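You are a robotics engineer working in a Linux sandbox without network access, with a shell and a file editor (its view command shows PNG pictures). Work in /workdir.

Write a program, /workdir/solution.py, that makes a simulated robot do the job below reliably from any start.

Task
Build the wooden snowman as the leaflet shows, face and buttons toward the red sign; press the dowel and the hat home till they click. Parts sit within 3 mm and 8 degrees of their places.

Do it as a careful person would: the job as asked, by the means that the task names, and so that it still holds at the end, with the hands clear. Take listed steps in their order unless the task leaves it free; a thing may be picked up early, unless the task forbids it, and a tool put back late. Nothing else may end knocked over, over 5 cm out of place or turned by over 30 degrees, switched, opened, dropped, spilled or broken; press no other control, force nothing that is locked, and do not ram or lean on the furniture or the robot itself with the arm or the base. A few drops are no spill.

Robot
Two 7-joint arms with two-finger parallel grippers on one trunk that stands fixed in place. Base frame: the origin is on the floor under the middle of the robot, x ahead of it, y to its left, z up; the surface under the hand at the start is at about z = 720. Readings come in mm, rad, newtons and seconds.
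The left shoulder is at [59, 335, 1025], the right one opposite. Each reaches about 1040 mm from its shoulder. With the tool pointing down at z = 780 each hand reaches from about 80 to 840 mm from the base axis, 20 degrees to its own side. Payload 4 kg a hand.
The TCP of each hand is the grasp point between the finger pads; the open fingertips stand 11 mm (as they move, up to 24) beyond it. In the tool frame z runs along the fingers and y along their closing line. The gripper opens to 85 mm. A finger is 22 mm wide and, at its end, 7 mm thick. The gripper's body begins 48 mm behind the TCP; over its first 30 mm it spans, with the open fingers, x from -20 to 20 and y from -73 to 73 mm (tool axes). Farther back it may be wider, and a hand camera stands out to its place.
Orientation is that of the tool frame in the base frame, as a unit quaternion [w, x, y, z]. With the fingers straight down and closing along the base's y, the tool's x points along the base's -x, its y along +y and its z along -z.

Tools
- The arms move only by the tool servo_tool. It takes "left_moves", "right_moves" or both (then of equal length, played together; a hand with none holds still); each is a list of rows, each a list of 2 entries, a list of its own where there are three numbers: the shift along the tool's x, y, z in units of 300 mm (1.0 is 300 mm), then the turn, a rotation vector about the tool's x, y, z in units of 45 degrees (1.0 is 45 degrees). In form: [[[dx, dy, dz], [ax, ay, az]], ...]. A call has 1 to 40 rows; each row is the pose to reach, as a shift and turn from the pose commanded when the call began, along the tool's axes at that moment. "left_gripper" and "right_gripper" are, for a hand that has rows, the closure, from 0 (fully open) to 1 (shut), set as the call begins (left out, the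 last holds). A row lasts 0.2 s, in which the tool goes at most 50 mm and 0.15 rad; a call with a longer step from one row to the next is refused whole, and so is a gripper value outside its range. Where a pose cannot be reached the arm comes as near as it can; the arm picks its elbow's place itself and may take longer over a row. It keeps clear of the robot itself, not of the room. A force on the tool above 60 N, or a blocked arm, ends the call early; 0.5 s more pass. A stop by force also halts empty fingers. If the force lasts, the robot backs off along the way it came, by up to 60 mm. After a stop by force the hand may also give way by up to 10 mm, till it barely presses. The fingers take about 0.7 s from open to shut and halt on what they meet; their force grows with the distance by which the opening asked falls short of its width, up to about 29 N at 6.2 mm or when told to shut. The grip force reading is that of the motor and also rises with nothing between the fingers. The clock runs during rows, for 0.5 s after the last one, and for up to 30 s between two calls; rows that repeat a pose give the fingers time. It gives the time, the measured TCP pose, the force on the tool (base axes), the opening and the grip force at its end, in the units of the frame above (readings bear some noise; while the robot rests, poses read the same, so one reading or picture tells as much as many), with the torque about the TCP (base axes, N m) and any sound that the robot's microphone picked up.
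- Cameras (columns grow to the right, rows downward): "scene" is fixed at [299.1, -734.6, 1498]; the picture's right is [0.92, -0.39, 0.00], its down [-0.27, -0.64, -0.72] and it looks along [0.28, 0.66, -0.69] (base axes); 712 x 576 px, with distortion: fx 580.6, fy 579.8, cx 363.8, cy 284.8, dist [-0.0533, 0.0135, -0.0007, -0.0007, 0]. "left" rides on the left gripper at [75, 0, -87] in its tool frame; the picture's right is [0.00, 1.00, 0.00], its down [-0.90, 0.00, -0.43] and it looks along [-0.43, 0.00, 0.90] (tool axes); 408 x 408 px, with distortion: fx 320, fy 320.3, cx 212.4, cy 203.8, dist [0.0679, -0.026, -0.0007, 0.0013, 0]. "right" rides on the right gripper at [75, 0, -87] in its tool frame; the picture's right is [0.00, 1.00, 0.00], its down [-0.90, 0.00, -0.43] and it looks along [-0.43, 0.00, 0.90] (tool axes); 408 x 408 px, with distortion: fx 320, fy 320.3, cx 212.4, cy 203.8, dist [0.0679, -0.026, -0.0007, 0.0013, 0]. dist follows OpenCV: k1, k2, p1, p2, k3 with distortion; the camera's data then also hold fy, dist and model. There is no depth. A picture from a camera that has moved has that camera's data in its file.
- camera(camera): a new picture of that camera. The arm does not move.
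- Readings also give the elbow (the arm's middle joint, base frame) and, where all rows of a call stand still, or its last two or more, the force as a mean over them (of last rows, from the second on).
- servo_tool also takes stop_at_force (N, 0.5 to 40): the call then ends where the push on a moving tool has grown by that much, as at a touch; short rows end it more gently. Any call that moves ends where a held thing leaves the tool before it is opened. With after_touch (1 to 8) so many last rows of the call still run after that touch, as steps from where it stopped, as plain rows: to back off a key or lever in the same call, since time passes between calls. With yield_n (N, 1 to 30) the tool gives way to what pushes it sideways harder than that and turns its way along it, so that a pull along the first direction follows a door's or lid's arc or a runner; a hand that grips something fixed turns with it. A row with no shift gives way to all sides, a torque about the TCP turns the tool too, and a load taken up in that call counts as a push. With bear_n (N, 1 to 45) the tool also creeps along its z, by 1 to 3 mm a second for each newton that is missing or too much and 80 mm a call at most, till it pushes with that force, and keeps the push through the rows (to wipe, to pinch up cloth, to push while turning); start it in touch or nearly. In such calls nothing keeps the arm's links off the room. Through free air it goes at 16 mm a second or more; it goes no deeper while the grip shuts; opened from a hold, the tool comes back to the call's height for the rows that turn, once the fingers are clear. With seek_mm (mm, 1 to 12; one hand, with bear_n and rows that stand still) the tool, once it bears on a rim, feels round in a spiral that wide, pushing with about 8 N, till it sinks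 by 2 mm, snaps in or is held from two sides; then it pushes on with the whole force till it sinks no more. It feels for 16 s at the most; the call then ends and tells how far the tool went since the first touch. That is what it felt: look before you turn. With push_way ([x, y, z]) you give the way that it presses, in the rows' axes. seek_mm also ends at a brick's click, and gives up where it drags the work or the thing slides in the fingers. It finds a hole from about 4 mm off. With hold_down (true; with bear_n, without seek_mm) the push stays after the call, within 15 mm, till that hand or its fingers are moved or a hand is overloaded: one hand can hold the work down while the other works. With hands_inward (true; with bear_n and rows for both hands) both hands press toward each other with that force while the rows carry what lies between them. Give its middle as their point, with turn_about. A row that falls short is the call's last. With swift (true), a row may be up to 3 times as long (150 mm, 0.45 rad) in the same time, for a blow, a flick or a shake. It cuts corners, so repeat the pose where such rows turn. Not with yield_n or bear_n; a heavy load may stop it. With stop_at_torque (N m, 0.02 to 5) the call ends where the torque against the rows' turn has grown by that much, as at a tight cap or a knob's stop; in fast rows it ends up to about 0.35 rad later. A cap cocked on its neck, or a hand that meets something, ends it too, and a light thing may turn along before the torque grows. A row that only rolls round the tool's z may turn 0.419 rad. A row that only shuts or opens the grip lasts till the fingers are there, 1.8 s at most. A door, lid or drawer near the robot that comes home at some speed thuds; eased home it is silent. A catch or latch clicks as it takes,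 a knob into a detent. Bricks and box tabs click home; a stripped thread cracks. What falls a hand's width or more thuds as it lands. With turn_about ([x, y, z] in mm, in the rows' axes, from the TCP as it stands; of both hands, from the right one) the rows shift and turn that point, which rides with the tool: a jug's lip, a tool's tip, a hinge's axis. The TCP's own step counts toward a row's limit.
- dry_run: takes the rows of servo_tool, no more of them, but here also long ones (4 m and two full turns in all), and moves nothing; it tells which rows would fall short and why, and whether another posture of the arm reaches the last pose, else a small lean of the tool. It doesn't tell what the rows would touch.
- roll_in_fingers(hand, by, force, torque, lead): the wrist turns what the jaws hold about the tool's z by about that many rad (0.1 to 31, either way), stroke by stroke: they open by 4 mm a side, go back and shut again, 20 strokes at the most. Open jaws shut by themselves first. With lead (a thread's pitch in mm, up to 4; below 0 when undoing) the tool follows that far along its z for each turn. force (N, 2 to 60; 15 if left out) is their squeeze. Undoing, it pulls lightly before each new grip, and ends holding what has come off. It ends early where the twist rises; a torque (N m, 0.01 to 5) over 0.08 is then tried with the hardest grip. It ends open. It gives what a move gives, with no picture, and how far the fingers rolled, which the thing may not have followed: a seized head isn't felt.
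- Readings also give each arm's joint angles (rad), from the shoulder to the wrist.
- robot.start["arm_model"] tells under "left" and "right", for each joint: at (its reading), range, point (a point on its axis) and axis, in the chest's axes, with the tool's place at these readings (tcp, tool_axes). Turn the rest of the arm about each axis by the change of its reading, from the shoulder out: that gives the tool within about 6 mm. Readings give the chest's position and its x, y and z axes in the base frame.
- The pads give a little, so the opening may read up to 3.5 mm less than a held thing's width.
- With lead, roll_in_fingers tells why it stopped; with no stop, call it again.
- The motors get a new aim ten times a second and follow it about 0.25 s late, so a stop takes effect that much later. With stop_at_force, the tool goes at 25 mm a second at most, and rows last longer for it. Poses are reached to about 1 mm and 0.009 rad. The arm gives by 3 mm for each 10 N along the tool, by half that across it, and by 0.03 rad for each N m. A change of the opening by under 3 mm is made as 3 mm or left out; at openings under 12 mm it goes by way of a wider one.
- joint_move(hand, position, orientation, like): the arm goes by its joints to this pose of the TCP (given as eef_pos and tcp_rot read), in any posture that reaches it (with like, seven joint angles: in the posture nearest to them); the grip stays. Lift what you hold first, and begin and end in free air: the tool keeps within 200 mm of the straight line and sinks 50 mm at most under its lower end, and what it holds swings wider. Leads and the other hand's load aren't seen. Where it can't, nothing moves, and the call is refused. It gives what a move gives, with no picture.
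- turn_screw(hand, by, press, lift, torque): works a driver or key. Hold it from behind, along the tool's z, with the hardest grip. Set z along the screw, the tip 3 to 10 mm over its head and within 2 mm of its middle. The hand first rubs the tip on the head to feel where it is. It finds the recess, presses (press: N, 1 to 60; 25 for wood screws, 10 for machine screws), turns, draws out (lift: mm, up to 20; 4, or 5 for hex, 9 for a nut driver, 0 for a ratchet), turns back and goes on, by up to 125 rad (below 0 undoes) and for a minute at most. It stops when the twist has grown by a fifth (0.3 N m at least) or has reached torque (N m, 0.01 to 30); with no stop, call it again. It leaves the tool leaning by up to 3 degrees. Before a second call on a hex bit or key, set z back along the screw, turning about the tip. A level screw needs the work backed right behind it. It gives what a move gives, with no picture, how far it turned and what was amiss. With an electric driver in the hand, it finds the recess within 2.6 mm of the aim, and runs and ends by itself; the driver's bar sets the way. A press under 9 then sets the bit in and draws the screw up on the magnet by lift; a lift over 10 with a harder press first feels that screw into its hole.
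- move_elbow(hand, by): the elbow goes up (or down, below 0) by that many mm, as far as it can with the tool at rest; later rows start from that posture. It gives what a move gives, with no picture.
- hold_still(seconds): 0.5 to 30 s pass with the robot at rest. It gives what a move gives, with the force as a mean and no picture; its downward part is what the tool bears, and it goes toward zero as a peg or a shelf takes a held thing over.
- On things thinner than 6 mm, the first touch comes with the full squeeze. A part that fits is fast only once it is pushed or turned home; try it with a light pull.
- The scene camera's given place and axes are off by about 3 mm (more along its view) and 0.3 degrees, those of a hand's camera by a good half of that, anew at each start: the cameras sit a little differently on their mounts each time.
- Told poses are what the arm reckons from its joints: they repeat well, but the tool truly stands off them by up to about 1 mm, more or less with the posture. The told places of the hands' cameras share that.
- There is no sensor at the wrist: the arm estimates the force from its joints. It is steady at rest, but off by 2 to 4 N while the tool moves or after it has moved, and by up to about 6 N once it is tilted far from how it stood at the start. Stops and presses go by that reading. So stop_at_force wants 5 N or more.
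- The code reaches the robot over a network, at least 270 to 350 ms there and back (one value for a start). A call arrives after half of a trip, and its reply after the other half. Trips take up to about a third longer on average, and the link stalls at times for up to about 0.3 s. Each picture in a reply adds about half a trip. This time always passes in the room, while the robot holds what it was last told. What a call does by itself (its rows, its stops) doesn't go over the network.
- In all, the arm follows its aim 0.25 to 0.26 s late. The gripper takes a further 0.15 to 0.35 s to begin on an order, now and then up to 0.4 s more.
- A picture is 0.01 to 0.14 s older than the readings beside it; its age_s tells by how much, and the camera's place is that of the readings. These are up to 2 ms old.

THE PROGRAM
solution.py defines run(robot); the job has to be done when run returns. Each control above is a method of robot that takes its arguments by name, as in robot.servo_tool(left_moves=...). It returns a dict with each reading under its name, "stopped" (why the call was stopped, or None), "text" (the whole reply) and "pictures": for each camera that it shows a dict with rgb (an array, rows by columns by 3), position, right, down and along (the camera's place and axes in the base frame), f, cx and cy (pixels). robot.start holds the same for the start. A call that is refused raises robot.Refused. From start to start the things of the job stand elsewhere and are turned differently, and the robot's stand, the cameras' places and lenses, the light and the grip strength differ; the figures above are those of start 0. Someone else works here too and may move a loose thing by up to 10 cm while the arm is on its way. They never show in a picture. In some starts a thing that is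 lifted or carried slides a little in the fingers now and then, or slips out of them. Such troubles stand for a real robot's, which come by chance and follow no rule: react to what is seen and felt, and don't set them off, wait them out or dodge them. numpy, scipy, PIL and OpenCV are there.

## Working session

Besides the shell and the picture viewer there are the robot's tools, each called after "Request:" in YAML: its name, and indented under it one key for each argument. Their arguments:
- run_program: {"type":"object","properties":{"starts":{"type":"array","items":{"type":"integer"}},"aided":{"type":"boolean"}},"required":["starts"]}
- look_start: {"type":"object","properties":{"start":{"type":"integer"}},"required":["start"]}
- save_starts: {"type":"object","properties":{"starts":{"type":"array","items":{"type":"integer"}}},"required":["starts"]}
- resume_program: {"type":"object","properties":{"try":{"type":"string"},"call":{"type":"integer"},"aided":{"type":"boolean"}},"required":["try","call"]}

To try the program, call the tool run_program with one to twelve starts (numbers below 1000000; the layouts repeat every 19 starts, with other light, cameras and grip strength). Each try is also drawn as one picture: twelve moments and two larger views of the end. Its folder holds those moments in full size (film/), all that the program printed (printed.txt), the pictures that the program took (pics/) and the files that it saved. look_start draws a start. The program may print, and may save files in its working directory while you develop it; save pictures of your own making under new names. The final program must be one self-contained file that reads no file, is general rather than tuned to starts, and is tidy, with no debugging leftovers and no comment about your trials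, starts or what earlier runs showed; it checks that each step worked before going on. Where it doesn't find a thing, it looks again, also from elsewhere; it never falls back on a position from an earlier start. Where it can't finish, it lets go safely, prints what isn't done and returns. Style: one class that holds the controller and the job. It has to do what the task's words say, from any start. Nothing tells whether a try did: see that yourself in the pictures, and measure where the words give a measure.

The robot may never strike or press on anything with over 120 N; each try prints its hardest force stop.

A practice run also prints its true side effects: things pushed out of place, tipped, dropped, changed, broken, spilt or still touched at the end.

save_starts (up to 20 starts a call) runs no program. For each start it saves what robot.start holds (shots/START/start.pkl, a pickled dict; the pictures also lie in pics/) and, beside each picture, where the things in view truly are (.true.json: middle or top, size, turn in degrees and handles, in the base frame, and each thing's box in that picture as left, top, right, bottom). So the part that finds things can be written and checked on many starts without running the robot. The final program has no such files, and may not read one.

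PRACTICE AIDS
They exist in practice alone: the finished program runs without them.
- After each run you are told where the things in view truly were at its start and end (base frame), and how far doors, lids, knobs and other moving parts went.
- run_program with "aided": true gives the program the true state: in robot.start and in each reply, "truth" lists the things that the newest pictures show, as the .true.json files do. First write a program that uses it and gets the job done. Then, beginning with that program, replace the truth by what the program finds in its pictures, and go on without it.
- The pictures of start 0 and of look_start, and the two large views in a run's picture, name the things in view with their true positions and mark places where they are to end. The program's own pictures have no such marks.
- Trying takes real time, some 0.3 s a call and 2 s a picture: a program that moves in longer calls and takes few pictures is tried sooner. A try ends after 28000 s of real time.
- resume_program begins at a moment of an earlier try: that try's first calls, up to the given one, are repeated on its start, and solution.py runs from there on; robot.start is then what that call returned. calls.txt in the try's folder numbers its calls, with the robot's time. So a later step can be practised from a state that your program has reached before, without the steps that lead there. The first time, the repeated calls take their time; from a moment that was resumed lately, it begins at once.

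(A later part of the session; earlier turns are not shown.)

Request:
run_program:
  starts: [0]
  aided: true

```text
start 0: the program ran to its end; ended at 108 s after 40 calls; force stops 0; side effects: none; picture: runs/008_start0/film.png
truly, at the start (base frame, mm): large ball middle [694.0, 38.0, 749.0], turned -54.0 degrees; buttoned ball middle [582.0, -268.0, 745.0], turned 175.0 degrees; felt scarf middle [468.0, 360.0, 730.0], turned 104.0 degrees; snowman head middle [505.0, 144.0, 742.0], turned -152.0 degrees; hat brim middle [655.0, -285.0, 737.0], turned -90.0 degrees; carrot nose middle [535.0, 205.0, 742.0], turned 180.0 degrees; twig arm middle [515.0, 297.0, 742.0], turned 90.0 degrees; twig arm middle [525.0, -397.0, 742.0], turned -90.0 degrees; long dowel middle [665.0, -185.0, 804.0], turned 180.0 degrees; hat crown middle [599.0, -403.0, 739.0], turned -66.0 degrees; log stand middle [595.0, -65.0, 743.0], turned -90.0 degrees; snowman project board middle [575.0, -65.0, 738.0], turned -90.0 degrees; snowman leaflet middle [869.0, -136.0, 853.0], turned -95.0 degrees
truly, at the end (base frame, mm): large ball middle [694.0, 38.0, 749.0], turned -54.0 degrees; buttoned ball middle [582.0, -268.0, 745.0], turned 175.0 degrees; snowman head middle [505.0, 144.0, 742.0], turned -152.0 degrees; hat brim middle [655.0, -285.0, 737.0], turned -90.0 degrees; carrot nose middle [535.0, 205.0, 742.0], turned 180.0 degrees; twig arm middle [525.0, -397.0, 742.0], turned -90.0 degrees; long dowel middle [665.0, -185.0, 804.0], turned 180.0 degrees; hat crown middle [599.0, -403.0, 739.0], turned -66.0 degrees; snowman project board middle [575.0, -65.0, 738.0], turned -90.0 degrees; log stand middle [595.0, -65.0, 743.0], turned -90.0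 degrees; snowman leaflet middle [869.0, -136.0, 853.0], turned -95.0 degrees
left 330 True 7.3 [-0.23  0.17 -0.27  1.72  0.07  0.82 -0.07]
right -110 True 21.8 [-0.02  0.41 -0.82  1.52  0.68  1.06 -0.96]
right -370 True 25.0 [-0.83  0.27 -0.91  1.7   0.29  0.84 -0.15]
left 90 True 28.3 [ 0.31  0.35 -0.38  1.49  0.47  1.   -0.84]
left 180 240 True [0.97] 34.0 [ 0.35  0.72 -0.46  1.57  0.62  0.53 -0.49] [ 0.13  0.87 -0.91  1.56  1.1   0.75 -0.81]
left 180 150 True [0.91] 36.7 [ 0.45  0.85 -0.3   1.64  0.74  0.31 -0.63] [ 0.13  1.05 -0.91  1.62  1.44  0.7  -1.06]
left -70 150 True [0.96] 41.5 [ 0.21  0.98 -0.72  1.57  1.22  0.57  1.01] [ 0.13  1.05 -0.9   1.57  1.37  0.7   0.95]
left 0 150 True [0.88] 45.3 [ 0.16  1.05 -0.89  1.54  1.33  0.71  2.19] [ 0.16  1.05 -0.89  1.55  1.35  0.71  2.18]
left 80 150 True [0.28] 64.6 [ 0.3   0.93 -0.61  1.59  1.14  0.5  -2.66] [ 0.16  1.05 -0.9   1.58  1.39  0.71 -2.77]
left 180 150 True [0.43] 71.0 [ 0.08  1.23 -0.79  2.09  2.85  1.03 -2.26] [ 0.29  1.07 -0.47  2.1  -0.18 -0.95  0.5 ]
right 180 240 True [0.72] 84.3 [ 0.04  0.64 -0.62  1.81  0.89  0.47 -0.76] [-0.13  0.77 -0.94  1.81  1.19  0.66 -0.97]
right 180 150 True [0.66] 87.0 [ 0.28  0.75 -0.25  1.89  1.12  0.17 -1.04] [-0.12  0.99 -0.94  1.87  1.61  0.68 -1.3 ]
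right 70 150 True [0.71] 91.8 [ 0.01  0.86 -0.66  1.83  1.39  0.46  0.75] [-0.13  0.98 -0.93  1.82  1.54  0.67  0.71]
right 0 150 True [0.73] 95.6 [-0.04  0.92 -0.8   1.8   1.46  0.57  1.95] [-0.1   0.98 -0.93  1.8   1.52  0.68  1.94]
right -80 150 False [0.04] 95.6 [-0.04  0.92 -0.8   1.8   1.46  0.57  1.95] [-0.09  0.99 -0.94  1.83  1.56  0.69 -3.01]
right 180 150 True [0.22] 107.0 [ 0.14  1.07 -0.41  2.31 -0.12 -1.16  0.41] [ 0.11  1.08 -0.44  2.31 -0.12 -1.16  0.44]
```

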